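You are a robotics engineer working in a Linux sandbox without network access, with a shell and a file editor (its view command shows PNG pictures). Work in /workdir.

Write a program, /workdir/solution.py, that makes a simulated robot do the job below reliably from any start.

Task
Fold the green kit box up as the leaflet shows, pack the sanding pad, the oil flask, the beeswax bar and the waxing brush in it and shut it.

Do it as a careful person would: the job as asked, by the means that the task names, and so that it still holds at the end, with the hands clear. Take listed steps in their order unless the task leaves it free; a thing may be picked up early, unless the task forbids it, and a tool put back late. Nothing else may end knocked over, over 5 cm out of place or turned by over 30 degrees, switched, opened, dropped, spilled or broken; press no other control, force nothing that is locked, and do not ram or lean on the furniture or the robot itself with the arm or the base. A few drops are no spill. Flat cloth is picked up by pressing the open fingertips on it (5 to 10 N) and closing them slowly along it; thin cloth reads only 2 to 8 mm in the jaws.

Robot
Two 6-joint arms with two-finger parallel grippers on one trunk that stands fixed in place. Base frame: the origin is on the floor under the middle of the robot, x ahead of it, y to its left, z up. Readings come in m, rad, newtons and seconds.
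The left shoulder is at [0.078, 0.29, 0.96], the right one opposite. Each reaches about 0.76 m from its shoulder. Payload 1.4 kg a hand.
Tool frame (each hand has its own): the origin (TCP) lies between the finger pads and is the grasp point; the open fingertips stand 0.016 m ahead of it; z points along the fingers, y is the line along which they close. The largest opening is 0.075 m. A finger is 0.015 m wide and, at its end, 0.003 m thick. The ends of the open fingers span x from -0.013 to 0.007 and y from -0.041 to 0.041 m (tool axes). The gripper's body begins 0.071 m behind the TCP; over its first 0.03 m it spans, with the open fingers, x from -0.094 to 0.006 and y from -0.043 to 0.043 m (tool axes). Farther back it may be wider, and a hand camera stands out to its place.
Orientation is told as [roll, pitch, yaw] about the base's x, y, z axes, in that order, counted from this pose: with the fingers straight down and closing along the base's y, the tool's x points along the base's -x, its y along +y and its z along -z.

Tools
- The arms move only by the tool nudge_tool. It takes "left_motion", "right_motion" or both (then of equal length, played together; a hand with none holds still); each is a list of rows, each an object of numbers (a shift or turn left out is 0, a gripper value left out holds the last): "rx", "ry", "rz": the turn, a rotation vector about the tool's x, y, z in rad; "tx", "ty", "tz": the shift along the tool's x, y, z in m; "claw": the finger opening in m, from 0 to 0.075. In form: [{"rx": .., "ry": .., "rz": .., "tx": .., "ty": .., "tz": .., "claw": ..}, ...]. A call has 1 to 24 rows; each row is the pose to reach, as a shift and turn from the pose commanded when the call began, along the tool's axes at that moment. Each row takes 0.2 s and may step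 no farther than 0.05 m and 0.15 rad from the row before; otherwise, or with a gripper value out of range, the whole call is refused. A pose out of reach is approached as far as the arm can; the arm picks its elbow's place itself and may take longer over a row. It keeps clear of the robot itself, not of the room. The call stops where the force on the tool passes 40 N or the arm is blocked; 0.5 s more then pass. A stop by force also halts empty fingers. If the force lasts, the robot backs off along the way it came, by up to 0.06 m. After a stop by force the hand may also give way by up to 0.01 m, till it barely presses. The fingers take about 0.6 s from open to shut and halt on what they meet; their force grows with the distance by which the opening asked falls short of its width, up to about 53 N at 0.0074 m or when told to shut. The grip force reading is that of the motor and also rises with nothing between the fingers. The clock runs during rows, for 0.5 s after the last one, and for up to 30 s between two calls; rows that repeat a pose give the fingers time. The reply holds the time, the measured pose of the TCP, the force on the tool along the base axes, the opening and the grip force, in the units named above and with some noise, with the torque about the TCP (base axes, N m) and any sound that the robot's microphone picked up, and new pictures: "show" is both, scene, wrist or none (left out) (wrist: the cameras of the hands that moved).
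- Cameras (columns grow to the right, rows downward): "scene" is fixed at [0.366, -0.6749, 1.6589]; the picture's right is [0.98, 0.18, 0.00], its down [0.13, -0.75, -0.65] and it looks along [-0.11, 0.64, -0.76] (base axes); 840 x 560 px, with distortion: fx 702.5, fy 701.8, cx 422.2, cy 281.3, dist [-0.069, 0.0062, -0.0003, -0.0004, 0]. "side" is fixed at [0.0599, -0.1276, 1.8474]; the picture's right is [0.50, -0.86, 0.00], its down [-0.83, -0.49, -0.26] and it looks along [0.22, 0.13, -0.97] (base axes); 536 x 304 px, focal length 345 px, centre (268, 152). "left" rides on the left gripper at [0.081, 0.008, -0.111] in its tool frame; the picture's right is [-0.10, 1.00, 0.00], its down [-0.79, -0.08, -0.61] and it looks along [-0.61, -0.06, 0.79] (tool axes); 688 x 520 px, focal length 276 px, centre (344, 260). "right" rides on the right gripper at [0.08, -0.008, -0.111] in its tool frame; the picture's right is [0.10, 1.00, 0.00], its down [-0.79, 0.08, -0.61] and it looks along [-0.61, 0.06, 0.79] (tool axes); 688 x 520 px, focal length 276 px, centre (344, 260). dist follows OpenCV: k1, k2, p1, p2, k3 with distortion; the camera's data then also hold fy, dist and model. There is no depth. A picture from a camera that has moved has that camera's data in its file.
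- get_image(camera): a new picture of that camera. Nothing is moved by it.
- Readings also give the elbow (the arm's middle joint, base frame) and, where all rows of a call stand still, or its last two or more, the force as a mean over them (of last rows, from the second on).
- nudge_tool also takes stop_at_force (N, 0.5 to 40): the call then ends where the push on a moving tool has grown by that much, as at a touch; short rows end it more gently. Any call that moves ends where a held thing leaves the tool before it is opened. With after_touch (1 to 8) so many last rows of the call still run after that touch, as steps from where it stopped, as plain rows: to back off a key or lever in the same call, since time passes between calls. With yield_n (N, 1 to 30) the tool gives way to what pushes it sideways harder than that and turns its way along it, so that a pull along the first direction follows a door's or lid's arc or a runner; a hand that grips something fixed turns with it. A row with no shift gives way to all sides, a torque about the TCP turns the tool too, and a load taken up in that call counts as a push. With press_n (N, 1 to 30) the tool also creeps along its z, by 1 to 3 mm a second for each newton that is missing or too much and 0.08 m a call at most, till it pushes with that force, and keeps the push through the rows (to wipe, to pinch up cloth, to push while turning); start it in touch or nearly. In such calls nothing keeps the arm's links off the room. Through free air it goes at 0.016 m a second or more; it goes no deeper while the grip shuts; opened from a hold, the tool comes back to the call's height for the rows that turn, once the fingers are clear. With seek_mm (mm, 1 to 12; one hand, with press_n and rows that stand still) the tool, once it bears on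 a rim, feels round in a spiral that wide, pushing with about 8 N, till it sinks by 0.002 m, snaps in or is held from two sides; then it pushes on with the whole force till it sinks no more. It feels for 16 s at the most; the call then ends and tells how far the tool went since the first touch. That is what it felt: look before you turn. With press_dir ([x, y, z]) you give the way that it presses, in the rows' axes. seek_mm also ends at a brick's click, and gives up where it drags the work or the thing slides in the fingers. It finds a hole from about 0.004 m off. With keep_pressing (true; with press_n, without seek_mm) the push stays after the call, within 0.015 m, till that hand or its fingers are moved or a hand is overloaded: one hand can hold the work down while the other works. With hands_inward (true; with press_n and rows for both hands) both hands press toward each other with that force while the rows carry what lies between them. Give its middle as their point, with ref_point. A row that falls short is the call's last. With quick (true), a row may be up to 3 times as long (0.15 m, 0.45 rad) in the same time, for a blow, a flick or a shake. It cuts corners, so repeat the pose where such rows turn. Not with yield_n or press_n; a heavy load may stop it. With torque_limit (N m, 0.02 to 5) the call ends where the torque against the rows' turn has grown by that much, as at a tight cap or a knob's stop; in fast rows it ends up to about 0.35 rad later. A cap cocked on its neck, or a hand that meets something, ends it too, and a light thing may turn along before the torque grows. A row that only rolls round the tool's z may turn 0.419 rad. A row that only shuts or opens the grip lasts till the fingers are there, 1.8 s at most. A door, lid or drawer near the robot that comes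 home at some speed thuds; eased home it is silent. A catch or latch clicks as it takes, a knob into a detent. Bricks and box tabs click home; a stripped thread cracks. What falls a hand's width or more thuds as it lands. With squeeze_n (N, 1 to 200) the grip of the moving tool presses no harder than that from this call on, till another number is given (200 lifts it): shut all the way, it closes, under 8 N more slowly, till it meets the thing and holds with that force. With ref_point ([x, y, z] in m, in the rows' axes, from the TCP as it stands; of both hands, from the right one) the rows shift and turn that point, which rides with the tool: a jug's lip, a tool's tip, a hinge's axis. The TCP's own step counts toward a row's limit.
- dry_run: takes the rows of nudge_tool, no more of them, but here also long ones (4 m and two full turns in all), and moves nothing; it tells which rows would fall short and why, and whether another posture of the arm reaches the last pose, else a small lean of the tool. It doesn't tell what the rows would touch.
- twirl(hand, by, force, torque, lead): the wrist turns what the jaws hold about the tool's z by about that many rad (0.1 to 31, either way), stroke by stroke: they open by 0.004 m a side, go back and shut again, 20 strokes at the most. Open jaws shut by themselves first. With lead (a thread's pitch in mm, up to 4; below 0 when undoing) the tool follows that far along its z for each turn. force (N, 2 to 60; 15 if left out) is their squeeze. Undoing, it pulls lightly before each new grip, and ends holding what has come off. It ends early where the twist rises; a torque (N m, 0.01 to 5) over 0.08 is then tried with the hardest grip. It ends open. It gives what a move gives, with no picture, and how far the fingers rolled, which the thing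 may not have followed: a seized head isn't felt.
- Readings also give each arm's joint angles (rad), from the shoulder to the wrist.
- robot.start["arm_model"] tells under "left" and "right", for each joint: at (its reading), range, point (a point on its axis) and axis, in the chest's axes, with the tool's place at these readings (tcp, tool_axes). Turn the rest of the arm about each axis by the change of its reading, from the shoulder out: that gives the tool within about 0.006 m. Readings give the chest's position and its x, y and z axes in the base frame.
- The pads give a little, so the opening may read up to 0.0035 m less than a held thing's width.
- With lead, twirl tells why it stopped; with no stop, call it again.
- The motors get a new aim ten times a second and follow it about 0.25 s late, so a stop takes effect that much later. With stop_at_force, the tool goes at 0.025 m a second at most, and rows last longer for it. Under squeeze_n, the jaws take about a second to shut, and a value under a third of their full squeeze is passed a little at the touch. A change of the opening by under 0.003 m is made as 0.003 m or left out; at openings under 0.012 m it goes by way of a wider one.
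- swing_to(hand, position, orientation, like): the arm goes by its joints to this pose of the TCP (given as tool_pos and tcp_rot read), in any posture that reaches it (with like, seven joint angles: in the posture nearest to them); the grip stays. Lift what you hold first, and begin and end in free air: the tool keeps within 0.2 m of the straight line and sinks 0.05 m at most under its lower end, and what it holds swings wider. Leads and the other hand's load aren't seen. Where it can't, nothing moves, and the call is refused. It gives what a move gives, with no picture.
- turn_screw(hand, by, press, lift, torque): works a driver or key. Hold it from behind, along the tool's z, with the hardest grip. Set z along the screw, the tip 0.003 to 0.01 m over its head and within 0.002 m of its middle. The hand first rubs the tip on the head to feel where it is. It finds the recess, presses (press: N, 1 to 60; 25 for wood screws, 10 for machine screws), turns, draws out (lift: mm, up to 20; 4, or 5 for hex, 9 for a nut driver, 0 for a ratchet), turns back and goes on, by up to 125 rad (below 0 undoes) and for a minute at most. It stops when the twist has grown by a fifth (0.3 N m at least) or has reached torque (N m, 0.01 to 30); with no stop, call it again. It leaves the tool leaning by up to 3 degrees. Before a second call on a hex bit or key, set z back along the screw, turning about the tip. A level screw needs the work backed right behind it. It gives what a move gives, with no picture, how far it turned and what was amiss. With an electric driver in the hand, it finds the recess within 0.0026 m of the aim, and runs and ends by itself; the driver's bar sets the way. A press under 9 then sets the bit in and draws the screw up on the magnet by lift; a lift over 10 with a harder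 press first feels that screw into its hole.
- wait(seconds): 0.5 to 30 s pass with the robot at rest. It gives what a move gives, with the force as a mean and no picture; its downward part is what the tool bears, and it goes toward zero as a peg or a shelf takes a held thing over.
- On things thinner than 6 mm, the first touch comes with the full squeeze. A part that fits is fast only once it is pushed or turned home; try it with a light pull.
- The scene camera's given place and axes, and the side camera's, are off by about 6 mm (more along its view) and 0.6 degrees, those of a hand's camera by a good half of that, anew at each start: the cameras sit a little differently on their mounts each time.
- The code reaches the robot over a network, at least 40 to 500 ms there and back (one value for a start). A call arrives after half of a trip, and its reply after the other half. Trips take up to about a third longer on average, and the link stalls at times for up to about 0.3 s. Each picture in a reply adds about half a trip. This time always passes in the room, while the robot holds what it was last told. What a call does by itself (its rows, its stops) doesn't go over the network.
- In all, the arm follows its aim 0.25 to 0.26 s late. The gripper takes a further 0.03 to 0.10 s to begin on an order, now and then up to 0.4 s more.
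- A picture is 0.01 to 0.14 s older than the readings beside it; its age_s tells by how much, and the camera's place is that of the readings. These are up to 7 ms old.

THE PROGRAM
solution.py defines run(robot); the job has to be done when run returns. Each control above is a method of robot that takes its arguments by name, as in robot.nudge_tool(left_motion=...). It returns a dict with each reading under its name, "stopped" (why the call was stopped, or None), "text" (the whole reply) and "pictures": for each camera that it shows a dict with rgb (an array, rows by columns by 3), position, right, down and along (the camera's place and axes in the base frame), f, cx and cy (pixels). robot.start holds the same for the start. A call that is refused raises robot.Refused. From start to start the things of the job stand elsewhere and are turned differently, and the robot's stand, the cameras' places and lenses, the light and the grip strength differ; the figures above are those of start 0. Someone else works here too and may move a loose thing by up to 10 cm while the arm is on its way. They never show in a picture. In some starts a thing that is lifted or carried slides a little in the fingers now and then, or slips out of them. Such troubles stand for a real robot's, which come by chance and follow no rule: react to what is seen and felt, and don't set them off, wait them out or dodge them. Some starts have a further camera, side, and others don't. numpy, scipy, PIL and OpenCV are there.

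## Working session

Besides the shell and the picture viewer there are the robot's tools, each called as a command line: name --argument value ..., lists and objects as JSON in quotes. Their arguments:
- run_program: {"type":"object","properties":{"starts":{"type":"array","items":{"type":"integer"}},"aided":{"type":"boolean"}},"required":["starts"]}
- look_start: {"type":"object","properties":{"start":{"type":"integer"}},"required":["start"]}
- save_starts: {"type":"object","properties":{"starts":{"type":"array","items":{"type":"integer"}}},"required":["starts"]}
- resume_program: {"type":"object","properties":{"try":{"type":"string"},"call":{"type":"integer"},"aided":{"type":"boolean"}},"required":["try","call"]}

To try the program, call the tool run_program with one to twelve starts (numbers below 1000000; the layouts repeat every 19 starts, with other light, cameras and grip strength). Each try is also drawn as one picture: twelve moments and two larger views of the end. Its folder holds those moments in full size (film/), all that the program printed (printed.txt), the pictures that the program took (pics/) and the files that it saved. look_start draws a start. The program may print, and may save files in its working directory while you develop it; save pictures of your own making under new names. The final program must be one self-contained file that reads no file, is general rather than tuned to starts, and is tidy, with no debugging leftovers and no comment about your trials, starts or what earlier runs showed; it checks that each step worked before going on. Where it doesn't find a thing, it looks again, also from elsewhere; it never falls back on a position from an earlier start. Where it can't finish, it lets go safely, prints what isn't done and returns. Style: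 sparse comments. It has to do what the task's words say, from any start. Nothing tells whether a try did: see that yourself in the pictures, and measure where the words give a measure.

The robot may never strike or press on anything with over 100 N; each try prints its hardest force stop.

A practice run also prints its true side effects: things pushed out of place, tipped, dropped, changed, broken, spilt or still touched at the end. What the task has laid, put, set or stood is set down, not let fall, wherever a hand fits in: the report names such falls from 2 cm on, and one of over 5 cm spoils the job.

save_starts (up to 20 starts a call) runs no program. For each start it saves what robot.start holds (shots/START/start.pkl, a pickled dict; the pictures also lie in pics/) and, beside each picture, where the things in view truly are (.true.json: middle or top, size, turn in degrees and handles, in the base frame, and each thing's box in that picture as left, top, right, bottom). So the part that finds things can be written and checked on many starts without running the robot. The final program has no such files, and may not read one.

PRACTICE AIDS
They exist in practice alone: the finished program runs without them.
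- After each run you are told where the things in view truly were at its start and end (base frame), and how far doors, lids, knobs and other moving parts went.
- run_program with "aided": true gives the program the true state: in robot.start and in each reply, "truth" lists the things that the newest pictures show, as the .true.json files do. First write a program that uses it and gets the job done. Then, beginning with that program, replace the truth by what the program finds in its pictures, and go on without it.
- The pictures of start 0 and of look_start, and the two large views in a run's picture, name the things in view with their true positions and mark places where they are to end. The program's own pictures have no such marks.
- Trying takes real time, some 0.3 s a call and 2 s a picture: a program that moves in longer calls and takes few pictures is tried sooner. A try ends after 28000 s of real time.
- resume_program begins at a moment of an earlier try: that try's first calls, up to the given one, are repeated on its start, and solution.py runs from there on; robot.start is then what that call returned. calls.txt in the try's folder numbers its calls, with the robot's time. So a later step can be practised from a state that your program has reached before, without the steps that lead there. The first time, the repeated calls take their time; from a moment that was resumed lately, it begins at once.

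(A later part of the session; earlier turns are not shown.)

run_program --starts '[95,97,99,101,103,104,105,106,108,110,112,113]' --aided true

```text
start 95: the program ran to its end; ended at 1297 s after 735 calls; force stops 3, the hardest at 47 N; side effects: care box back is still touched; care box lid is still touched; picture: runs/054_start95/film.png
truly, at the start (base frame, m): green kit box middle [0.372, 0.185, 0.741], turned 178.0 degrees; sanding pad middle [0.345, -0.188, 0.749], turned 46.0 degrees; green kit box inside top [0.372, 0.183, 0.743], turned 178.0 degrees; oil flask middle [0.447, -0.19, 0.749], turned -93.0 degrees; beeswax bar middle [0.565, -0.154, 0.749], turned -83.0 degrees; waxing brush middle [0.233, -0.119, 0.749], turned 127.0 degrees; green kit box back wall middle [0.369, 0.084, 0.741], turned to -0.0 degrees (shut 90.0, open 0.0); green kit box right side middle [0.254, 0.189, 0.741], turned to -0.0 degrees (shut 90.0, open 0.0); green kit box front wall middle [0.376, 0.286, 0.741], turned to -0.0 degrees (shut 90.0, open 0.0); green kit box left side middle [0.49, 0.181, 0.741], turned to -0.0 degrees (shut 90.0, open 0.0); green kit box right back ear middle [0.251, 0.089, 0.741], turned to 0.0 degrees (shut 90.0, open 0.0); green kit box left back ear middle [0.487, 0.081, 0.741], turned to 0.0 degrees (shut 90.0, open 0.0); green kit box wall top middle [0.377, 0.316, 0.741], turned to -0.0 degrees (shut 90.0, open 0.0); green kit box right front ear middle [0.258, 0.289, 0.741], turned to -0.0 degrees (shut 90.0, open 0.0); green kit box lid flap middle [0.362, -0.102, 0.741], turned to 0.0 degrees (shut 90.0, open 0.0); green kit box lid middle [0.366, -0.011, 0.741], turned to 0.0 degrees (shut 90.0, open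 0.0)
truly, at the end (base frame, m): green kit box middle [0.393, 0.193, 0.749], turned 175.0 degrees; sanding pad middle [0.344, -0.186, 0.749], turned 46.0 degrees; green kit box inside top [0.393, 0.192, 0.751], turned 175.0 degrees; oil flask middle [0.447, -0.19, 0.749], turned -93.0 degrees; beeswax bar middle [0.565, -0.154, 0.749], turned -83.0 degrees; waxing brush middle [0.233, -0.119, 0.749], turned 127.0 degrees; green kit box back wall middle [0.384, 0.094, 0.741], turned to 6.0 degrees (shut 90.0, open 0.0); green kit box lid flap middle [0.367, -0.092, 0.753], turned to 6.7 degrees (shut 90.0, open 0.0); green kit box right back ear middle [0.323, 0.124, 0.769], turned to 84.2 degrees (shut 90.0, open 0.0); green kit box left back ear middle [0.449, 0.108, 0.768], turned to 77.3 degrees (shut 90.0, open 0.0); green kit box right lid wing middle [0.289, 0.004, 0.765], turned to 91.9 degrees (shut 90.0, open 0.0); green kit box lid middle [0.375, -0.001, 0.745], turned to 3.2 degrees (shut 90.0, open 0.0); green kit box right side middle [0.301, 0.199, 0.776], turned to 88.7 degrees (shut 90.0, open 0.0); green kit box left side middle [0.485, 0.182, 0.776], turned to 88.7 degrees (shut 90.0, open 0.0); green kit box left lid wing middle [0.467, -0.012, 0.765], turned to 74.4 degrees (shut 90.0, open 0.0); green kit box inner wall middle [0.399, 0.257, 0.784], turned to 99.7 degrees (shut 90.0, open 0.0)
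truly, parts that move: green kit box back wall turns from 90 (shut) to 0 (open) degrees: -0 at the start, -1.2 to 64.1 on the way, 6 at the end; green kit box right side turns from 90 (shut) to 0 (open) degrees: -0 at the start, -0 to 143.2 on the way, 88.7 at the end; green kit box front wall turns from 90 (shut) to 0 (open) degrees: -0 at the start, -0.1 to 91.3 on the way, 89.6 at the end; green kit box left side turns from 90 (shut) to 0 (open) degrees: -0 at the start, -0 to 141 on the way, 88.7 at the end; green kit box right back ear turns from 90 (shut) to 0 (open) degrees: 0 at the start, -18.6 to 163.2 on the way, 84.2 at the end; green kit box left back ear turns from 90 (shut) to 0 (open) degrees: 0 at the start, -13.1 to 144.9 on the way, 77.3 at the end; green kit box wall top turns from 90 (shut) to 0 (open) degrees: -0 at the start, -0 to 89.5 on the way, 79.4 at the end; green kit box right front ear turns from 90 (shut) to 0 (open) degrees: -0 at the start, -18.6 to 160.2 on the way, 89.6 at the end
TROUBLE could not lift the flap

start 97: the program ran to its end; ended at 1436 s after 974 calls; force stops 0; side effects: none; picture: runs/054_start97/film.png
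truly, at the start (base frame, m): green kit box middle [0.373, 0.142, 0.741], turned 163.0 degrees; sanding pad middle [0.223, -0.193, 0.749], turned -21.0 degrees; green kit box inside top [0.372, 0.141, 0.743], turned 163.0 degrees; oil flask middle [0.319, -0.263, 0.749], turned -15.0 degrees; beeswax bar middle [0.652, -0.262, 0.749], turned -147.0 degrees; waxing brush middle [0.446, -0.191, 0.749], turned -17.0 degrees; green kit box right back ear middle [0.231, 0.081, 0.741], turned to 0.0 degrees (shut 90.0, open 0.0); green kit box back wall middle [0.343, 0.046, 0.741], turned to -0.0 degrees (shut 90.0, open 0.0); green kit box right lid wing middle [0.212, -0.017, 0.741], turned to 0.0 degrees (shut 90.0, open 0.0); green kit box lid middle [0.315, -0.045, 0.741], turned to 0.0 degrees (shut 90.0, open 0.0); green kit box lid flap middle [0.288, -0.132, 0.741], turned to 0.0 degrees (shut 90.0, open 0.0); green kit box right side middle [0.26, 0.177, 0.741], turned to -0.0 degrees (shut 90.0, open 0.0); green kit box left lid wing middle [0.417, -0.08, 0.741], turned to 0.0 degrees (shut 90.0, open 0.0); green kit box left back ear middle [0.456, 0.012, 0.741], turned to 0.0 degrees (shut 90.0, open 0.0); green kit box left side middle [0.486, 0.108, 0.741], turned to -0.0 degrees (shut 90.0, open 0.0); green kit box right front ear middle [0.289, 0.272, 0.741], turned to -0.0 degrees (shut 90.0, open 0.0)
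truly, at the end (base frame, m): green kit box inside top [0.364, 0.15, 0.743], turned -180.0 degrees; green kit box lid middle [0.364, 0.145, 0.791], turned to 94.9 degrees (shut 90.0, open 0.0); green kit box right lid wing middle [0.277, 0.146, 0.771], turned to 90.5 degrees (shut 90.0, open 0.0); green kit box right side middle [0.272, 0.151, 0.768], turned to 89.7 degrees (shut 90.0, open 0.0); green kit box wall top middle [0.363, 0.223, 0.795], turned to 82.1 degrees (shut 90.0, open 0.0); green kit box right back ear middle [0.302, 0.08, 0.768], turned to 89.7 degrees (shut 90.0, open 0.0); green kit box back wall middle [0.364, 0.077, 0.768], turned to 87.8 degrees (shut 90.0, open 0.0); green kit box inner wall middle [0.363, 0.219, 0.769], turned to 97.1 degrees (shut 90.0, open 0.0); green kit box lid flap middle [0.363, 0.214, 0.766], turned to 84.9 degrees (shut 90.0, open 0.0); green kit box front wall middle [0.363, 0.226, 0.768], turned to 89.5 degrees (shut 90.0, open 0.0); green kit box left side middle [0.455, 0.152, 0.768], turned to 89.7 degrees (shut 90.0, open 0.0); leaflet middle [0.616, 0.072, 0.873], turned -86.0 degrees; duster middle [0.327, 0.471, 0.759], its own corners [[0.302, 0.508, 0.741], [0.287, 0.419, 0.741], [0.358, 0.457, 0.741], [0.423, 0.507, 0.748]], 21% lying open; tray middle [0.53, 0.47, 0.754], turned -90.0 degrees
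truly, parts that move: green kit box right back ear turns from 90 (shut) to 0 (open) degrees: 0 at the start, -42.3 to 158.2 on the way, 89.7 at the end; green kit box back wall turns from 90 (shut) to 0 (open) degrees: -0 at the start, -0.9 to 90.5 on the way, 87.8 at the end; green kit box right lid wing turns from 90 (shut) to 0 (open) degrees: 0 at the start, 0 to 168.2 on the way, 90.5 at the end; green kit box lid turns from 90 (shut) to 0 (open) degrees: 0 at the start, -0.3 to 94.9 on the way, 94.9 at the end; green kit box lid flap turns from 90 (shut) to 0 (open) degrees: 0 at the start, -12.1 to 117.3 on the way, 84.9 at the end; green kit box right side turns from 90 (shut) to 0 (open) degrees: -0 at the start, -0 to 150.9 on the way, 89.7 at the end; green kit box left lid wing turns from 90 (shut) to 0 (open) degrees: 0 at the start, 0 to 164.7 on the way, 91.6 at the end; green kit box left back ear turns from 90 (shut) to 0 (open) degrees: 0 at the start, -27.1 to 156.8 on the way, 90 at the end

start 99: the program ran to its end; ended at 2149 s after 1137 calls; force stops 3, the hardest at 40 N; side effects: none; picture: runs/054_start99/film.png
truly, at the start (base frame, m): green kit box middle [0.442, 0.198, 0.741], turned -167.0 degrees; sanding pad middle [0.433, -0.169, 0.749], turned -91.0 degrees; green kit box inside top [0.442, 0.196, 0.743], turned -167.0 degrees; oil flask middle [0.363, -0.162, 0.749], turned 93.0 degrees; beeswax bar middle [0.303, -0.041, 0.749], turned 80.0 degrees; waxing brush middle [0.542, -0.179, 0.749], turned -126.0 degrees; green kit box right side middle [0.327, 0.171, 0.741], turned to -0.0 degrees (shut 90.0, open 0.0); green kit box right front ear middle [0.304, 0.269, 0.741], turned to -0.0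 degrees (shut 90.0, open 0.0); green kit box front wall middle [0.419, 0.296, 0.741], turned to -0.0 degrees (shut 90.0, open 0.0); green kit box right back ear middle [0.35, 0.074, 0.741], turned to 0.0 degrees (shut 90.0, open 0.0); green kit box wall top middle [0.412, 0.325, 0.741], turned to -0.0 degrees (shut 90.0, open 0.0); green kit box back wall middle [0.465, 0.1, 0.741], turned to -0.0 degrees (shut 90.0, open 0.0); green kit box right lid wing middle [0.383, -0.021, 0.741], turned to 0.0 degrees (shut 90.0, open 0.0); green kit box inner wall middle [0.406, 0.354, 0.741], turned to -0.0 degrees (shut 90.0, open 0.0); green kit box lid flap middle [0.507, -0.082, 0.741], turned to 0.0 degrees (shut 90.0, open 0.0); green kit box left side middle [0.557, 0.225, 0.741], turned to -0.0 degrees (shut 90.0, open 0.0)
truly, at the end (base frame, m): green kit box inside top [0.413, 0.149, 0.743], turned -180.0 degrees; green kit box right lid wing middle [0.327, 0.145, 0.771], turned to 92.4 degrees (shut 90.0, open 0.0); green kit box right side middle [0.321, 0.15, 0.768], turned to 89.8 degrees (shut 90.0, open 0.0); green kit box lid middle [0.413, 0.144, 0.791], turned to 94.9 degrees (shut 90.0, open 0.0); green kit box back wall middle [0.413, 0.075, 0.768], turned to 87.8 degrees (shut 90.0, open 0.0); green kit box wall top middle [0.413, 0.222, 0.795], turned to 76.5 degrees (shut 90.0, open 0.0); green kit box inner wall middle [0.413, 0.218, 0.77], turned to 102.5 degrees (shut 90.0, open 0.0); green kit box lid flap middle [0.413, 0.213, 0.766], turned to 84.9 degrees (shut 90.0, open 0.0); green kit box front wall middle [0.413, 0.225, 0.768], turned to 89.6 degrees (shut 90.0, open 0.0); green kit box left side middle [0.505, 0.151, 0.768], turned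 to 89.8 degrees (shut 90.0, open 0.0); leaflet middle [0.741, 0.099, 0.873], turned -88.0 degrees
truly, parts that move: green kit box right side turns from 90 (shut) to 0 (open) degrees: -0 at the start, -0 to 144.1 on the way, 89.8 at the end; green kit box right front ear turns from 90 (shut) to 0 (open) degrees: -0 at the start, -20.3 to 161 on the way, 89.6 at the end; green kit box front wall turns from 90 (shut) to 0 (open) degrees: -0 at the start, -0.1 to 90.6 on the way, 89.6 at the end; green kit box right back ear turns from 90 (shut) to 0 (open) degrees: 0 at the start, -20.3 to 163.2 on the way, 89.9 at the end; green kit box wall top turns from 90 (shut) to 0 (open) degrees: -0 at the start, -0.5 to 83.4 on the way, 76.5 at the end; green kit box back wall turns from 90 (shut) to 0 (open) degrees: -0 at the start, -1.2 to 90.5 on the way, 87.8 at the end; green kit box right lid wing turns from 90 (shut) to 0 (open) degrees: 0 at the start, 0 to 166.7 on the way, 92.4 at the end; green kit box inner wall turns from 90 (shut) to 0 (open) degrees: -0 at the start, -0.1 to 126.1 on the way, 102.5 at the end

start 101: the program ran to its end; ended at 1425 s after 883 calls; force stops 1, the hardest at 40 N; side effects: none; picture: runs/054_start101/film.png
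truly, at the start (base frame, m): green kit box middle [0.44, 0.203, 0.741], turned 144.0 degrees; sanding pad middle [0.43, -0.247, 0.749], turned 2.0 degrees; green kit box inside top [0.439, 0.201, 0.743], turned 144.0 degrees; oil flask middle [0.571, -0.108, 0.749], turned -18.0 degrees; beeswax bar middle [0.403, -0.154, 0.749], turned -118.0 degrees; waxing brush middle [0.322, -0.165, 0.749], turned -4.0 degrees; green kit box right back ear middle [0.286, 0.19, 0.741], turned to 0.0 degrees (shut 90.0, open 0.0); green kit box back wall middle [0.382, 0.121, 0.741], turned to -0.0 degrees (shut 90.0, open 0.0); green kit box right lid wing middle [0.237, 0.103, 0.741], turned to 0.0 degrees (shut 90.0, open 0.0); green kit box lid middle [0.326, 0.043, 0.741], turned to -0.0 degrees (shut 90.0, open 0.0); green kit box right side middle [0.344, 0.272, 0.741], turned to 0.0 degrees (shut 90.0, open 0.0); green kit box lid flap middle [0.273, -0.031, 0.741], turned to 0.0 degrees (shut 90.0, open 0.0); green kit box left lid wing middle [0.411, -0.022, 0.741], turned to 0.0 degrees (shut 90.0, open 0.0); green kit box left back ear middle [0.478, 0.053, 0.741], turned to 0.0 degrees (shut 90.0, open 0.0); green kit box left side middle [0.536, 0.134, 0.741], turned to -0.0 degrees (shut 90.0, open 0.0); green kit box right front ear middle [0.403, 0.353, 0.741], turned to -0.0 degrees (shut 90.0, open 0.0)
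truly, at the end (base frame, m): green kit box right lid wing middle [0.336, 0.191, 0.771], turned to 90.9 degrees (shut 90.0, open 0.0); green kit box right side middle [0.331, 0.196, 0.768], turned to 89.7 degrees (shut 90.0, open 0.0); green kit box wall top middle [0.422, 0.268, 0.795], turned to 84.7 degrees (shut 90.0, open 0.0); green kit box lid middle [0.423, 0.19, 0.792], turned to 94.5 degrees (shut 90.0, open 0.0); green kit box inner wall middle [0.422, 0.264, 0.769], turned to 94.5 degrees (shut 90.0, open 0.0); green kit box front wall middle [0.422, 0.271, 0.768], turned to 89.5 degrees (shut 90.0, open 0.0); green kit box lid flap middle [0.422, 0.259, 0.767], turned to 85.2 degrees (shut 90.0, open 0.0); green kit box back wall middle [0.424, 0.122, 0.768], turned to 87.8 degrees (shut 90.0, open 0.0); green kit box left side middle [0.514, 0.198, 0.768], turned to 89.7 degrees (shut 90.0, open 0.0); duster middle [0.427, 0.521, 0.759], its own corners [[0.402, 0.558, 0.741], [0.387, 0.469, 0.741], [0.458, 0.507, 0.741], [0.523, 0.557, 0.748]], 21% lying open; tray middle [0.63, 0.52, 0.754], turned -90.0 degrees
truly, parts that move: green kit box right back ear turns from 90 (shut) to 0 (open) degrees: 0 at the start, -27.8 to 162 on the way, 89.5 at the end; green kit box back wall turns from 90 (shut) to 0 (open) degrees: -0 at the start, -2.7 to 90.5 on the way, 87.8 at the end; green kit box right lid wing turns from 90 (shut) to 0 (open) degrees: 0 at the start, 0 to 166.9 on the way, 90.9 at the end; green kit box lid turns from 90 (shut) to 0 (open) degrees: -0 at the start, -0.8 to 94.7 on the way, 94.5 at the end; green kit box right side turns from 90 (shut) to 0 (open) degrees: 0 at the start, 0 to 146.8 on the way, 89.7 at the end; green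 kit box lid flap turns from 90 (shut) to 0 (open) degrees: 0 at the start, -8 to 122.5 on the way, 85.2 at the end; green kit box left lid wing turns from 90 (shut) to 0 (open) degrees: 0 at the start, 0 to 172 on the way, 94.7 at the end; green kit box left back ear turns from 90 (shut) to 0 (open) degrees: 0 at the start, -23.9 to 157 on the way, 89.5 at the end

start 103: the program ran to its end; ended at 1638 s after 988 calls; force stops 0; side effects: none; picture: runs/054_start103/film.png
truly, at the start (base frame, m): green kit box middle [0.351, 0.25, 0.741], turned 162.0 degrees; sanding pad middle [0.255, -0.12, 0.749], turned -44.0 degrees; green kit box inside top [0.35, 0.248, 0.743], turned 162.0 degrees; oil flask middle [0.434, -0.17, 0.749], turned -100.0 degrees; beeswax bar middle [0.344, -0.137, 0.749], turned 62.0 degrees; waxing brush middle [0.531, -0.189, 0.749], turned -47.0 degrees; green kit box back wall middle [0.319, 0.154, 0.741], turned to -0.0 degrees (shut 90.0, open 0.0); green kit box lid middle [0.29, 0.063, 0.741], turned to 0.0 degrees (shut 90.0, open 0.0); green kit box right lid wing middle [0.187, 0.093, 0.741], turned to 0.0 degrees (shut 90.0, open 0.0); green kit box right back ear middle [0.207, 0.191, 0.741], turned to 0.0 degrees (shut 90.0, open 0.0); green kit box left lid wing middle [0.391, 0.027, 0.741], turned to 0.0 degrees (shut 90.0, open 0.0); green kit box left back ear middle [0.432, 0.118, 0.741], turned to 0.0 degrees (shut 90.0, open 0.0); green kit box lid flap middle [0.262, -0.024, 0.741], turned to 0.0 degrees (shut 90.0, open 0.0); green kit box right side middle [0.238, 0.286, 0.741], turned to -0.0 degrees (shut 90.0, open 0.0); green kit box left side middle [0.463, 0.213, 0.741], turned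 to -0.0 degrees (shut 90.0, open 0.0); green kit box front wall middle [0.382, 0.345, 0.741], turned to -0.0 degrees (shut 90.0, open 0.0)
truly, at the end (base frame, m): green kit box middle [0.365, 0.153, 0.741], turned -179.0 degrees; green kit box inside top [0.365, 0.151, 0.743], turned -179.0 degrees; green kit box lid middle [0.365, 0.146, 0.791], turned to 94.9 degrees (shut 90.0, open 0.0); green kit box right lid wing middle [0.278, 0.147, 0.771], turned to 90.7 degrees (shut 90.0, open 0.0); green kit box right side middle [0.273, 0.151, 0.768], turned to 89.7 degrees (shut 90.0, open 0.0); green kit box wall top middle [0.363, 0.224, 0.795], turned to 82.9 degrees (shut 90.0, open 0.0); green kit box back wall middle [0.366, 0.078, 0.768], turned to 87.8 degrees (shut 90.0, open 0.0); green kit box inner wall middle [0.363, 0.22, 0.769], turned to 96.2 degrees (shut 90.0, open 0.0); green kit box lid flap middle [0.363, 0.216, 0.766], turned to 84.9 degrees (shut 90.0, open 0.0); green kit box front wall middle [0.363, 0.227, 0.768], turned to 89.5 degrees (shut 90.0, open 0.0); green kit box left side middle [0.456, 0.155, 0.768], turned to 89.7 degrees (shut 90.0, open 0.0); leaflet middle [0.642, 0.12, 0.873], turned -90.0 degrees
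truly, parts that move: green kit box back wall turns from 90 (shut) to 0 (open) degrees: -0 at the start, -1.8 to 90.5 on the way, 87.8 at the end; green kit box lid turns from 90 (shut) to 0 (open) degrees: 0 at the start, -0.7 to 94.9 on the way, 94.9 at the end; green kit box right lid wing turns from 90 (shut) to 0 (open) degrees: 0 at the start, 0 to 168.2 on the way, 90.7 at the end; green kit box right back ear turns from 90 (shut) to 0 (open) degrees: 0 at the start, -43.2 to 155.8 on the way, 89.5 at the end; green kit box left lid wing turns from 90 (shut) to 0 (open) degrees: 0 at the start, 0 to 165.2 on the way, 90.2 at the end; green kit box left back ear turns from 90 (shut) to 0 (open) degrees: 0 at the start, -23.9 to 157.5 on the way, 90 at the end; green kit box lid flap turns from 90 (shut) to 0 (open) degrees: 0 at the start, -10.7 to 117.6 on the way, 84.9 at the end; green kit box right side turns from 90 (shut) to 0 (open) degrees: -0 at the start, -0 to 151 on the way, 89.7 at the end

start 104: the program ran to its end; ended at 1572 s after 909 calls; force stops 0; side effects: none; picture: runs/054_start104/film.png
truly, at the start (base frame, m): green kit box middle [0.392, 0.052, 0.741], turned -176.0 degrees; sanding pad middle [0.306, -0.353, 0.749], turned 162.0 degrees; green kit box inside top [0.392, 0.051, 0.743], turned -176.0 degrees; oil flask middle [0.409, -0.303, 0.749], turned 18.0 degrees; beeswax bar middle [0.517, -0.34, 0.749], turned 102.0 degrees; waxing brush middle [0.247, -0.269, 0.749], turned -41.0 degrees; green kit box right side middle [0.274, 0.043, 0.741], turned to -0.0 degrees (shut 90.0, open 0.0); green kit box right back ear middle [0.282, -0.057, 0.741], turned to 0.0 degrees (shut 90.0, open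 0.0); green kit box right front ear middle [0.267, 0.143, 0.741], turned to -0.0 degrees (shut 90.0, open 0.0); green kit box back wall middle [0.4, -0.048, 0.741], turned to -0.0 degrees (shut 90.0, open 0.0); green kit box right lid wing middle [0.301, -0.155, 0.741], turned to 0.0 degrees (shut 90.0, open 0.0); green kit box front wall middle [0.384, 0.153, 0.741], turned to -0.0 degrees (shut 90.0, open 0.0); green kit box lid middle [0.407, -0.143, 0.741], turned to 0.0 degrees (shut 90.0, open 0.0); green kit box wall top middle [0.382, 0.183, 0.741], turned to -0.0 degrees (shut 90.0, open 0.0); green kit box lid flap middle [0.414, -0.234, 0.741], turned to 0.0 degrees (shut 90.0, open 0.0); green kit box inner wall middle [0.38, 0.212, 0.741], turned to -0.0 degrees (shut 90.0, open 0.0)
truly, at the end (base frame, m): green kit box middle [0.38, 0.144, 0.741], turned 180.0 degrees; green kit box lid middle [0.38, 0.137, 0.791], turned to 94.8 degrees (shut 90.0, open 0.0); green kit box right lid wing middle [0.295, 0.139, 0.771], turned to 95.5 degrees (shut 90.0, open 0.0); green kit box right side middle [0.288, 0.144, 0.768], turned to 89.7 degrees (shut 90.0, open 0.0); green kit box wall top middle [0.381, 0.215, 0.795], turned to 83.2 degrees (shut 90.0, open 0.0); green kit box back wall middle [0.38, 0.068, 0.768], turned to 87.8 degrees (shut 90.0, open 0.0); green kit box inner wall middle [0.381, 0.211, 0.769], turned to 95.9 degrees (shut 90.0, open 0.0); green kit box lid flap middle [0.38, 0.206, 0.766], turned to 84.9 degrees (shut 90.0, open 0.0); green kit box front wall middle [0.381, 0.218, 0.768], turned to 89.5 degrees (shut 90.0, open 0.0); green kit box left front ear middle [0.443, 0.214, 0.768], turned to 89.6 degrees (shut 90.0, open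 0.0); green kit box left side middle [0.472, 0.143, 0.768], turned to 89.7 degrees (shut 90.0, open 0.0); duster middle [0.327, 0.421, 0.759], its own corners [[0.302, 0.458, 0.741], [0.287, 0.369, 0.741], [0.358, 0.407, 0.741], [0.423, 0.457, 0.748]], 21% lying open; leaflet middle [0.646, -0.031, 0.873], turned -90.0 degrees; tray middle [0.53, 0.42, 0.754], turned -90.0 degrees
truly, parts that move: green kit box right side turns from 90 (shut) to 0 (open) degrees: -0 at the start, -0 to 149.2 on the way, 89.7 at the end; green kit box right back ear turns from 90 (shut) to 0 (open) degrees: 0 at the start, -35.7 to 158.2 on the way, 89.7 at the end; green kit box right front ear turns from 90 (shut) to 0 (open) degrees: -0 at the start, -35.7 to 160 on the way, 89.6 at the end; green kit box back wall turns from 90 (shut) to 0 (open) degrees: -0 at the start, -1.1 to 90.5 on the way, 87.8 at the end; green kit box right lid wing turns from 90 (shut) to 0 (open) degrees: 0 at the start, 0 to 170.4 on the way, 95.5 at the end; green kit box front wall turns from 90 (shut) to 0 (open) degrees: -0 at the start, -0.1 to 90.5 on the way, 89.5 at the end; green kit box lid turns from 90 (shut) to 0 (open) degrees: 0 at the start, -1.2 to 94.9 on the way, 94.8 at the end; green kit box wall top turns from 90 (shut) to 0 (open) degrees: -0 at the start, -0 to 87 on the way, 83.2 at the end

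start 105: the program ran to its end; ended at 1854 s after 1084 calls; force stops 1, the hardest at 43 N; side effects: kit pad was dropped, not set down; sanding pad was let fall 8 cm into its place; picture: runs/054_start105/film.png
truly, at the start (base frame, m): green kit box middle [0.452, 0.103, 0.741], turned 163.0 degrees; sanding pad middle [0.745, -0.289, 0.749], turned 90.0 degrees; green kit box inside top [0.452, 0.102, 0.743], turned 163.0 degrees; oil flask middle [0.515, -0.231, 0.749], turned 73.0 degrees; beeswax bar middle [0.407, -0.293, 0.749], turned -66.0 degrees; waxing brush middle [0.59, -0.304, 0.749], turned 106.0 degrees; green kit box right back ear middle [0.31, 0.043, 0.741], turned to 0.0 degrees (shut 90.0, open 0.0); green kit box right lid wing middle [0.29, -0.055, 0.741], turned to 0.0 degrees (shut 90.0, open 0.0); green kit box lid flap middle [0.366, -0.171, 0.741], turned to 0.0 degrees (shut 90.0, open 0.0); green kit box right side middle [0.34, 0.139, 0.741], turned to -0.0 degrees (shut 90.0, open 0.0); green kit box back wall middle [0.422, 0.007, 0.741], turned to -0.0 degrees (shut 90.0, open 0.0); green kit box lid middle [0.393, -0.084, 0.741], turned to 0.0 degrees (shut 90.0, open 0.0); green kit box left lid wing middle [0.495, -0.119, 0.741], turned to 0.0 degrees (shut 90.0, open 0.0); green kit box right front ear middle [0.37, 0.234, 0.741], turned to -0.0 degrees (shut 90.0, open 0.0); green kit box left back ear middle [0.535, -0.027, 0.741], turned to 0.0 degrees (shut 90.0, open 0.0); green kit box front wall middle [0.483, 0.2, 0.741], turned to -0.0 degrees (shut 90.0, open 0.0)
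truly, at the end (base frame, m): green kit box middle [0.336, 0.159, 0.742], turned 164.0 degrees; sanding pad middle [0.628, -0.391, 0.749], turned 110.0 degrees; green kit box inside top [0.336, 0.158, 0.743], turned 164.0 degrees; oil flask middle [0.326, -0.025, 0.753], turned -17.0 degrees; beeswax bar middle [0.305, -0.074, 0.752], turned -14.0 degrees; waxing brush middle [0.502, 0.261, 0.749], turned 87.0 degrees; green kit box wall top middle [0.356, 0.227, 0.795], turned to 82.7 degrees (shut 90.0, open 0.0); green kit box left side middle [0.423, 0.134, 0.768], turned to 91.3 degrees (shut 90.0, open 0.0); green kit box front wall middle [0.356, 0.231, 0.768], turned to 89.5 degrees (shut 90.0, open 0.0); green kit box inner wall middle [0.355, 0.224, 0.769], turned to 96.5 degrees (shut 90.0, open 0.0); duster middle [0.427, 0.421, 0.759], its own corners [[0.402, 0.458, 0.741], [0.387, 0.369, 0.741], [0.458, 0.407, 0.741], [0.523, 0.457, 0.748]], 21% lying open; tray middle [0.63, 0.42, 0.754], turned -90.0 degrees; green kit box left back ear middle [0.375, 0.07, 0.767], turned to 81.3 degrees (shut 90.0, open 0.0); leaflet middle [0.68, 0.064, 0.873], turned -67.0 degrees; green kit box right side middle [0.248, 0.184, 0.768], turned to 88.8 degrees (shut 90.0, open 0.0); green kit box back wall middle [0.308, 0.062, 0.742], turned to 1.2 degrees (shut 90.0, open 0.0)
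truly, parts that move: green kit box right back ear turns from 90 (shut) to 0 (open) degrees: 0 at the start, -21.8 to 162.3 on the way, 72.6 at the end; green kit box right lid wing turns from 90 (shut) to 0 (open) degrees: 0 at the start, 0 to 167.1 on the way, 91.5 at the end; green kit box lid flap turns from 90 (shut) to 0 (open) degrees: 0 at the start, 0 to 107.2 on the way, 56.7 at the end; green kit box right side turns from 90 (shut) to 0 (open) degrees: -0 at the start, -0 to 144.6 on the way, 88.8 at the end; green kit box back wall turns from 90 (shut) to 0 (open) degrees: -0 at the start, -0.8 to 83.8 on the way, 1.2 at the end; green kit box lid turns from 90 (shut) to 0 (open) degrees: 0 at the start, -2 to 12.3 on the way, -1.6 at the end; green kit box left lid wing turns from 90 (shut) to 0 (open) degrees: 0 at the start, 0 to 171.8 on the way, 93.7 at the end; green kit box right front ear turns from 90 (shut) to 0 (open) degrees: -0 at the start, -21.8 to 161.1 on the way, 89.6 at the end
TROUBLE could not pack the sanding pad, the waxing brush

start 106: the program ran to its end; ended at 1657 s after 963 calls; force stops 0; side effects: none; picture: runs/054_start106/film.png
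truly, at the start (base frame, m): green kit box middle [0.474, 0.137, 0.741], turned -172.0 degrees; sanding pad middle [0.452, -0.275, 0.749], turned -89.0 degrees; green kit box inside top [0.474, 0.135, 0.743], turned -172.0 degrees; oil flask middle [0.591, -0.242, 0.749], turned 171.0 degrees; beeswax bar middle [0.371, -0.284, 0.749], turned 18.0 degrees; waxing brush middle [0.362, -0.185, 0.749], turned -114.0 degrees; green kit box right back ear middle [0.371, 0.021, 0.741], turned to 0.0 degrees (shut 90.0, open 0.0); green kit box right side middle [0.357, 0.12, 0.741], turned to -0.0 degrees (shut 90.0, open 0.0); green kit box right lid wing middle [0.396, -0.076, 0.741], turned to 0.0 degrees (shut 90.0, open 0.0); green kit box right front ear middle [0.343, 0.22, 0.741], turned to -0.0 degrees (shut 90.0, open 0.0); green kit box back wall middle [0.488, 0.037, 0.741], turned to -0.0 degrees (shut 90.0, open 0.0); green kit box lid flap middle [0.514, -0.147, 0.741], turned to 0.0 degrees (shut 90.0, open 0.0); green kit box lid middle [0.501, -0.057, 0.741], turned to 0.0 degrees (shut 90.0, open 0.0); green kit box front wall middle [0.46, 0.237, 0.741], turned to -0.0 degrees (shut 90.0, open 0.0); green kit box wall top middle [0.456, 0.266, 0.741], turned to -0.0 degrees (shut 90.0, open 0.0); green kit box inner wall middle [0.452, 0.295, 0.741], turned to -0.0 degrees (shut 90.0, open 0.0)
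truly, at the end (base frame, m): green kit box middle [0.395, 0.152, 0.741], turned -180.0 degrees; green kit box inside top [0.395, 0.151, 0.743], turned -180.0 degrees; green kit box right lid wing middle [0.309, 0.147, 0.771], turned to 91.7 degrees (shut 90.0, open 0.0); green kit box right side middle [0.304, 0.152, 0.768], turned to 89.7 degrees (shut 90.0, open 0.0); green kit box lid middle [0.395, 0.145, 0.791], turned to 94.9 degrees (shut 90.0, open 0.0); green kit box back wall middle [0.396, 0.077, 0.768], turned to 87.8 degrees (shut 90.0, open 0.0); green kit box wall top middle [0.395, 0.224, 0.795], turned to 83.9 degrees (shut 90.0, open 0.0); green kit box lid flap middle [0.395, 0.215, 0.766], turned to 84.9 degrees (shut 90.0, open 0.0); green kit box inner wall middle [0.395, 0.22, 0.769], turned to 95.3 degrees (shut 90.0, open 0.0); green kit box front wall middle [0.395, 0.227, 0.768], turned to 89.5 degrees (shut 90.0, open 0.0); green kit box left side middle [0.487, 0.153, 0.768], turned to 89.7 degrees (shut 90.0, open 0.0); duster middle [0.427, 0.471, 0.759], its own corners [[0.402, 0.508, 0.741], [0.387, 0.419, 0.741], [0.458, 0.457, 0.741], [0.523, 0.507, 0.748]], 21% lying open
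truly, parts that move: green kit box right back ear turns from 90 (shut) to 0 (open) degrees: 0 at the start, -23.5 to 162 on the way, 89.7 at the end; green kit box right side turns from 90 (shut) to 0 (open) degrees: -0 at the start, -0 to 145.2 on the way, 89.7 at the end; green kit box right lid wing turns from 90 (shut) to 0 (open) degrees: 0 at the start, 0 to 169.2 on the way, 91.7 at the end; green kit box right front ear turns from 90 (shut) to 0 (open) degrees: -0 at the start, -23.6 to 161 on the way, 89.6 at the end; green kit box back wall turns from 90 (shut) to 0 (open) degrees: -0 at the start, -1.3 to 90.5 on the way, 87.8 at the end; green kit box lid flap turns from 90 (shut) to 0 (open) degrees: 0 at the start, -10.1 to 119.6 on the way, 84.9 at the end; green kit box lid turns from 90 (shut) to 0 (open) degrees: 0 at the start, -0.3 to 94.9 on the way, 94.9 at the end; green kit box front wall turns from 90 (shut) to 0 (open) degrees: -0 at the start, -0.1 to 90.6 on the way, 89.5 at the end

start 108: the program ran to its end; ended at 1376 s after 839 calls; force stops 2, the hardest at 40 N; side effects: none; picture: runs/054_start108/film.png
truly, at the start (base frame, m): green kit box middle [0.394, 0.242, 0.741], turned 159.0 degrees; sanding pad middle [0.444, -0.171, 0.749], turned -33.0 degrees; green kit box inside top [0.394, 0.24, 0.743], turned 159.0 degrees; oil flask middle [0.546, -0.183, 0.749], turned 70.0 degrees; beeswax bar middle [0.272, -0.182, 0.749], turned -84.0 degrees; waxing brush middle [0.343, -0.162, 0.749], turned -41.0 degrees; green kit box back wall middle [0.358, 0.148, 0.741], turned to -0.0 degrees (shut 90.0, open 0.0); green kit box lid middle [0.323, 0.059, 0.741], turned to -0.0 degrees (shut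 90.0, open 0.0); green kit box right back ear middle [0.248, 0.191, 0.741], turned to 0.0 degrees (shut 90.0, open 0.0); green kit box right lid wing middle [0.222, 0.094, 0.741], turned to 0.0 degrees (shut 90.0, open 0.0); green kit box right side middle [0.284, 0.284, 0.741], turned to 0.0 degrees (shut 90.0, open 0.0); green kit box lid flap middle [0.291, -0.026, 0.741], turned to 0.0 degrees (shut 90.0, open 0.0); green kit box left back ear middle [0.468, 0.106, 0.741], turned to 0.0 degrees (shut 90.0, open 0.0); green kit box left lid wing middle [0.422, 0.017, 0.741], turned to 0.0 degrees (shut 90.0, open 0.0); green kit box left side middle [0.504, 0.199, 0.741], turned to -0.0 degrees (shut 90.0, open 0.0); green kit box front wall middle [0.431, 0.336, 0.741], turned to -0.0 degrees (shut 90.0, open 0.0)
truly, at the end (base frame, m): green kit box right lid wing middle [0.347, 0.182, 0.774], turned to 90.6 degrees (shut 90.0, open 0.0); green kit box right side middle [0.342, 0.186, 0.768], turned to 89.7 degrees (shut 90.0, open 0.0); green kit box wall top middle [0.434, 0.257, 0.795], turned to 86.5 degrees (shut 90.0, open 0.0); green kit box lid middle [0.434, 0.179, 0.794], turned to 92.5 degrees (shut 90.0, open 0.0); green kit box lid flap middle [0.434, 0.249, 0.772], turned to 87.2 degrees (shut 90.0, open 0.0); green kit box inner wall middle [0.434, 0.253, 0.769], turned to 92.8 degrees (shut 90.0, open 0.0); green kit box front wall middle [0.434, 0.26, 0.768], turned to 89.5 degrees (shut 90.0, open 0.0); green kit box back wall middle [0.434, 0.111, 0.768], turned to 87.6 degrees (shut 90.0, open 0.0); green kit box left side middle [0.525, 0.186, 0.768], turned to 89.7 degrees (shut 90.0, open 0.0); duster middle [0.377, 0.571, 0.759],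 its own corners [[0.352, 0.608, 0.741], [0.337, 0.519, 0.741], [0.408, 0.557, 0.741], [0.473, 0.607, 0.748]], 21% lying open; leaflet middle [0.692, 0.12, 0.873], turned -90.0 degrees; tray middle [0.58, 0.57, 0.754], turned -90.0 degrees
truly, parts that move: green kit box back wall turns from 90 (shut) to 0 (open) degrees: -0 at the start, -1.8 to 90.5 on the way, 87.6 at the end; green kit box lid turns from 90 (shut) to 0 (open) degrees: -0 at the start, -0.6 to 92.5 on the way, 92.5 at the end; green kit box right back ear turns from 90 (shut) to 0 (open) degrees: 0 at the start, -16.9 to 162.1 on the way, 89.5 at the end; green kit box right lid wing turns from 90 (shut) to 0 (open) degrees: 0 at the start, 0 to 166.4 on the way, 90.6 at the end; green kit box right side turns from 90 (shut) to 0 (open) degrees: 0 at the start, 0 to 142.6 on the way, 89.7 at the end; green kit box lid flap turns from 90 (shut) to 0 (open) degrees: 0 at the start, -10.3 to 125.1 on the way, 87.2 at the end; green kit box left back ear turns from 90 (shut) to 0 (open) degrees: 0 at the start, -23.6 to 156.9 on the way, 89.5 at the end; green kit box left lid wing turns from 90 (shut) to 0 (open) degrees: 0 at the start, 0 to 162.2 on the way, 88.3 at the end

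start 110: the program ran to its end; ended at 1198 s after 617 calls; force stops 0; side effects: care box is still touched; picture: runs/054_start110/film.png
truly, at the start (base frame, m): green kit box middle [0.437, 0.067, 0.741], turned 166.0 degrees; sanding pad middle [0.413, -0.312, 0.749], turned 79.0 degrees; green kit box inside top [0.437, 0.066, 0.743], turned 166.0 degrees; oil flask middle [0.683, -0.333, 0.749], turned 162.0 degrees; beeswax bar middle [0.541, -0.334, 0.749], turned 72.0 degrees; waxing brush middle [0.314, -0.339, 0.749], turned -85.0 degrees; green kit box right back ear middle [0.298, -0.001, 0.741], turned to 0.0 degrees (shut 90.0, open 0.0); green kit box right lid wing middle [0.285, -0.1, 0.741], turned to 0.0 degrees (shut 90.0, open 0.0); green kit box right side middle [0.322, 0.096, 0.741], turned to 0.0 degrees (shut 90.0, open 0.0); green kit box back wall middle [0.413, -0.031, 0.741], turned to -0.0 degrees (shut 90.0, open 0.0); green kit box lid middle [0.39, -0.123, 0.741], turned to -0.0 degrees (shut 90.0, open 0.0); green kit box lid flap middle [0.368, -0.211, 0.741], turned to 0.0 degrees (shut 90.0, open 0.0); green kit box right front ear middle [0.347, 0.193, 0.741], turned to -0.0 degrees (shut 90.0, open 0.0); green kit box left lid wing middle [0.493, -0.152, 0.741], turned to 0.0 degrees (shut 90.0, open 0.0); green kit box left back ear middle [0.527, -0.058, 0.741], turned to 0.0 degrees (shut 90.0, open 0.0); green kit box front wall middle [0.461, 0.165, 0.741], turned to -0.0 degrees (shut 90.0, open 0.0)
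truly, at the end (base frame, m): green kit box middle [0.409, 0.138, 0.741], turned 178.0 degrees; sanding pad middle [0.413, -0.312, 0.749], turned 79.0 degrees; green kit box inside top [0.409, 0.137, 0.743], turned 178.0 degrees; oil flask middle [0.683, -0.333, 0.749], turned 162.0 degrees; beeswax bar middle [0.541, -0.334, 0.749], turned 72.0 degrees; waxing brush middle [0.314, -0.339, 0.749], turned -85.0 degrees; green kit box right lid wing middle [0.297, -0.058, 0.742], turned to 0.2 degrees (shut 90.0, open 0.0); green kit box right back ear middle [0.345, 0.067, 0.768], turned to 84.2 degrees (shut 90.0, open 0.0); green kit box back wall middle [0.407, 0.038, 0.741], turned to 0.1 degrees (shut 90.0, open 0.0); green kit box right side middle [0.318, 0.141, 0.768], turned to 89.0 degrees (shut 90.0, open 0.0); green kit box left back ear middle [0.47, 0.062, 0.768], turned to 82.3 degrees (shut 90.0, open 0.0); green kit box inner wall middle [0.411, 0.206, 0.769], turned to 93.9 degrees (shut 90.0, open 0.0); green kit box front wall middle [0.412, 0.213, 0.768], turned to 89.5 degrees (shut 90.0, open 0.0); green kit box wall top middle [0.412, 0.209, 0.795], turned to 85.3 degrees (shut 90.0, open 0.0); green kit box left side middle [0.501, 0.136, 0.768], turned to 89.7 degrees (shut 90.0, open 0.0); green kit box lid middle [0.404, -0.058, 0.742], turned to -0.1 degrees (shut 90.0, open 0.0)
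truly, parts that move: green kit box right back ear turns from 90 (shut) to 0 (open) degrees: 0 at the start, -28.1 to 161.1 on the way, 84.2 at the end; green kit box right lid wing turns from 90 (shut) to 0 (open) degrees: 0 at the start, 0 to 0.2 on the way, 0.2 at the end; green kit box right side turns from 90 (shut) to 0 (open) degrees: 0 at the start, 0 to 147.2 on the way, 89 at the end; green kit box back wall turns from 90 (shut) to 0 (open) degrees: -0 at the start, -0.7 to 1.5 on the way, 0.1 at the end; green kit box lid turns from 90 (shut) to 0 (open) degrees: -0 at the start, -0.3 to 0.4 on the way, -0.1 at the end; green kit box lid flap turns from 90 (shut) to 0 (open) degrees: 0 at the start, 0 to 0.2 on the way, 0.2 at the end; green kit box right front ear turns from 90 (shut) to 0 (open) degrees: -0 at the start, -28.1 to 159.8 on the way, 89.6 at the end; green kit box left lid wing turns from 90 (shut) to 0 (open) degrees: 0 at the start, 0 to 25.7 on the way, 14.3 at the end
TROUBLE could not lift the right wing

start 112: the program ran to its end; ended at 1401 s after 869 calls; force stops 0; side effects: none; picture: runs/054_start112/film.png
truly, at the start (base frame, m): green kit box middle [0.462, 0.049, 0.741], turned -7.0 degrees; sanding pad middle [0.49, -0.223, 0.749], turned 42.0 degrees; green kit box inside top [0.462, 0.051, 0.743], turned -7.0 degrees; oil flask middle [0.62, -0.249, 0.749], turned 171.0 degrees; beeswax bar middle [0.394, -0.246, 0.749], turned -167.0 degrees; waxing brush middle [0.358, -0.162, 0.749], turned 48.0 degrees; green kit box left side middle [0.345, 0.063, 0.741], turned to -0.0 degrees (shut 90.0, open 0.0); green kit box left front ear middle [0.333, -0.036, 0.741], turned to -0.0 degrees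 (shut 90.0, open 0.0); green kit box left back ear middle [0.357, 0.163, 0.741], turned to 0.0 degrees (shut 90.0, open 0.0); green kit box inner wall middle [0.443, -0.11, 0.741], turned to -0.0 degrees (shut 90.0, open 0.0); green kit box wall top middle [0.446, -0.081, 0.741], turned to -0.0 degrees (shut 90.0, open 0.0); green kit box front wall middle [0.45, -0.051, 0.741], turned to -0.0 degrees (shut 90.0, open 0.0); green kit box left lid wing middle [0.38, 0.26, 0.741], turned to 0.0 degrees (shut 90.0, open 0.0); green kit box back wall middle [0.474, 0.149, 0.741], turned to -0.0 degrees (shut 90.0, open 0.0); green kit box right front ear middle [0.567, -0.064, 0.741], turned to -0.0 degrees (shut 90.0, open 0.0); green kit box lid middle [0.486, 0.244, 0.741], turned to 0.0 degrees (shut 90.0, open 0.0)
truly, at the end (base frame, m): green kit box middle [0.439, -0.037, 0.741], turned 4.0 degrees; sanding pad middle [0.399, -0.061, 0.752], turned 4.0 degrees; green kit box inside top [0.439, -0.035, 0.743], turned 4.0 degrees; oil flask middle [0.478, -0.005, 0.752], turned -176.0 degrees; beeswax bar middle [0.482, -0.055, 0.752], turned -177.0 degrees; waxing brush middle [0.345, -0.154, 0.753], turned 24.0 degrees; green kit box lid flap middle [0.419, 0.231, 0.811], turned to 43.8 degrees (shut 90.0, open 0.0); duster middle [0.477, 0.521, 0.759], its own corners [[0.452, 0.558, 0.741], [0.437, 0.469, 0.741], [0.508, 0.507, 0.741], [0.573, 0.557, 0.748]], 21% lying open; green kit box right lid wing middle [0.512, 0.159, 0.793], turned to 89.7 degrees (shut 90.0, open 0.0); green kit box lid middle [0.425, 0.155, 0.773], turned to 3.6 degrees (shut 90.0, open 0.0); green kit box left lid wing middle [0.338, 0.145, 0.793], turned to 90.5 degrees (shut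 90.0, open 0.0); tray middle [0.68, 0.52, 0.754], turned -90.0 degrees; green kit box wall top middle [0.445, -0.108, 0.795], turned to 87.5 degrees (shut 90.0, open 0.0); green kit box front wall middle [0.445, -0.111, 0.768], turned to 89.5 degrees (shut 90.0, open 0.0); green kit box inner wall middle [0.445, -0.104, 0.769], turned to 91.8 degrees (shut 90.0, open 0.0); green kit box back wall middle [0.432, 0.063, 0.747], turned to 12.8 degrees (shut 90.0, open 0.0)
truly, parts that move: green kit box left side turns from 90 (shut) to 0 (open) degrees: -0 at the start, -0 to 147.1 on the way, 89.1 at the end; green kit box left front ear turns from 90 (shut) to 0 (open) degrees: -0 at the start, -27.9 to 161.6 on the way, 89.6 at the end; green kit box left back ear turns from 90 (shut) to 0 (open) degrees: 0 at the start, -27.9 to 162.2 on the way, 83.5 at the end; green kit box inner wall turns from 90 (shut) to 0 (open) degrees: -0 at the start, -0.1 to 123.8 on the way, 91.8 at the end; green kit box wall top turns from 90 (shut) to 0 (open) degrees: -0 at the start, -0 to 89.3 on the way, 87.5 at the end; green kit box front wall turns from 90 (shut) to 0 (open) degrees: -0 at the start, -0.1 to 91 on the way, 89.5 at the end; green kit box left lid wing turns from 90 (shut) to 0 (open) degrees: 0 at the start, 0 to 167.5 on the way, 90.5 at the end; green kit box back wall turns from 90 (shut) to 0 (open) degrees: -0 at the start, -0.9 to 83.3 on the way, 12.8 at the end
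TROUBLE could not find the waxing brush

start 113: the program ran to its end; ended at 1655 s after 827 calls; force stops 1, the hardest at 40 N; side effects: buff cloth was pushed out of place; care box left back ear is still touched; kit wax was dropped, not set down; beeswax bar was let fall 8 cm into its place; picture: runs/054_start113/film.png
truly, at the start (base frame, m): green kit box middle [0.353, 0.135, 0.741], turned -164.0 degrees; sanding pad middle [0.382, -0.239, 0.749], turned 23.0 degrees; green kit box inside top [0.354, 0.134, 0.743], turned -164.0 degrees; oil flask middle [0.61, -0.293, 0.749], turned -24.0 degrees; beeswax bar middle [0.48, -0.213, 0.749], turned 20.0 degrees; waxing brush middle [0.276, -0.253, 0.749], turned -136.0 degrees; green kit box right back ear middle [0.268, 0.006, 0.742], turned to 0.0 degrees (shut 90.0, open 0.0); green kit box right lid wing middle [0.307, -0.086, 0.741], turned to 0.0 degrees (shut 90.0, open 0.0); green kit box right side middle [0.24, 0.102, 0.741], turned to 0.0 degrees (shut 90.0, open 0.0); green kit box back wall middle [0.382, 0.039, 0.741], turned to -0.0 degrees (shut 90.0, open 0.0); green kit box lid middle [0.409, -0.053, 0.741], turned to -0.0 degrees (shut 90.0, open 0.0); green kit box lid flap middle [0.435, -0.14, 0.741], turned to 0.0 degrees (shut 90.0, open 0.0); green kit box right front ear middle [0.212, 0.198, 0.741], turned to 0.0 degrees (shut 90.0, open 0.0); green kit box left back ear middle [0.495, 0.073, 0.742], turned to 0.0 degrees (shut 90.0, open 0.0); green kit box front wall middle [0.325, 0.232, 0.741], turned to -0.0 degrees (shut 90.0, open 0.0); green kit box left lid wing middle [0.512, -0.026, 0.741], turned to 0.0 degrees (shut 90.0, open 0.0)
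truly, at the end (base frame, m): sanding pad middle [0.284, -0.288, 0.749], turned 25.0 degrees; oil flask middle [0.331, -0.253, 0.749], turned -86.0 degrees; beeswax bar middle [0.298, -0.171, 0.749], turned 17.0 degrees; waxing brush middle [0.268, -0.25, 0.749], turned -144.0 degrees; green kit box left lid wing middle [0.232, 0.309, 0.818], turned to 89.3 degrees (shut 90.0, open 0.0); green kit box left back ear middle [0.182, 0.412, 0.787], turned to 76.4 degrees (shut 90.0, open 0.0); green kit box left side middle [0.175, 0.492, 0.803], turned to 89.0 degrees (shut 90.0, open 0.0); green kit box back wall middle [0.154, 0.376, 0.734], turned to 14.1 degrees (shut 90.0, open 0.0); green kit box lid middle [0.177, 0.285, 0.751], turned to -0.6 degrees (shut 90.0, open 0.0); tray middle [0.53, 0.47, 0.754], turned -90.0 degrees; green kit box lid flap middle [0.188, 0.205, 0.78], turned to 47.6 degrees (shut 90.0, open 0.0)
truly, parts that move: green kit box right back ear turns from 90 (shut) to 0 (open) degrees: 0 at the start, -19 to 162.2 on the way, 82.2 at the end; green kit box right lid wing turns from 90 (shut) to 0 (open) degrees: 0 at the start, 0 to 172 on the way, 92.9 at the end; green kit box right side turns from 90 (shut) to 0 (open) degrees: 0 at the start, 0 to 143.4 on the way, 89 at the end; green kit box back wall turns from 90 (shut) to 0 (open) degrees: -0 at the start, -0.7 to 80 on the way, 14.1 at the end; green kit box lid turns from 90 (shut) to 0 (open) degrees: -0 at the start, -1.2 to 3.1 on the way, -0.6 at the end; green kit box lid flap turns from 90 (shut) to 0 (open) degrees: 0 at the start, -7.5 to 98.2 on the way, 47.6 at the end; green kit box right front ear turns from 90 (shut) to 0 (open) degrees: 0 at the start, -19.1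 to 158.2 on the way, 89.6 at the end; green kit box left back ear turns from 90 (shut) to 0 (open) degrees: 0 at the start, -34.1 to 158.8 on the way, 76.4 at the end
TROUBLE could not pack the sanding pad, the oil flask, the beeswax bar, the waxing brush
```

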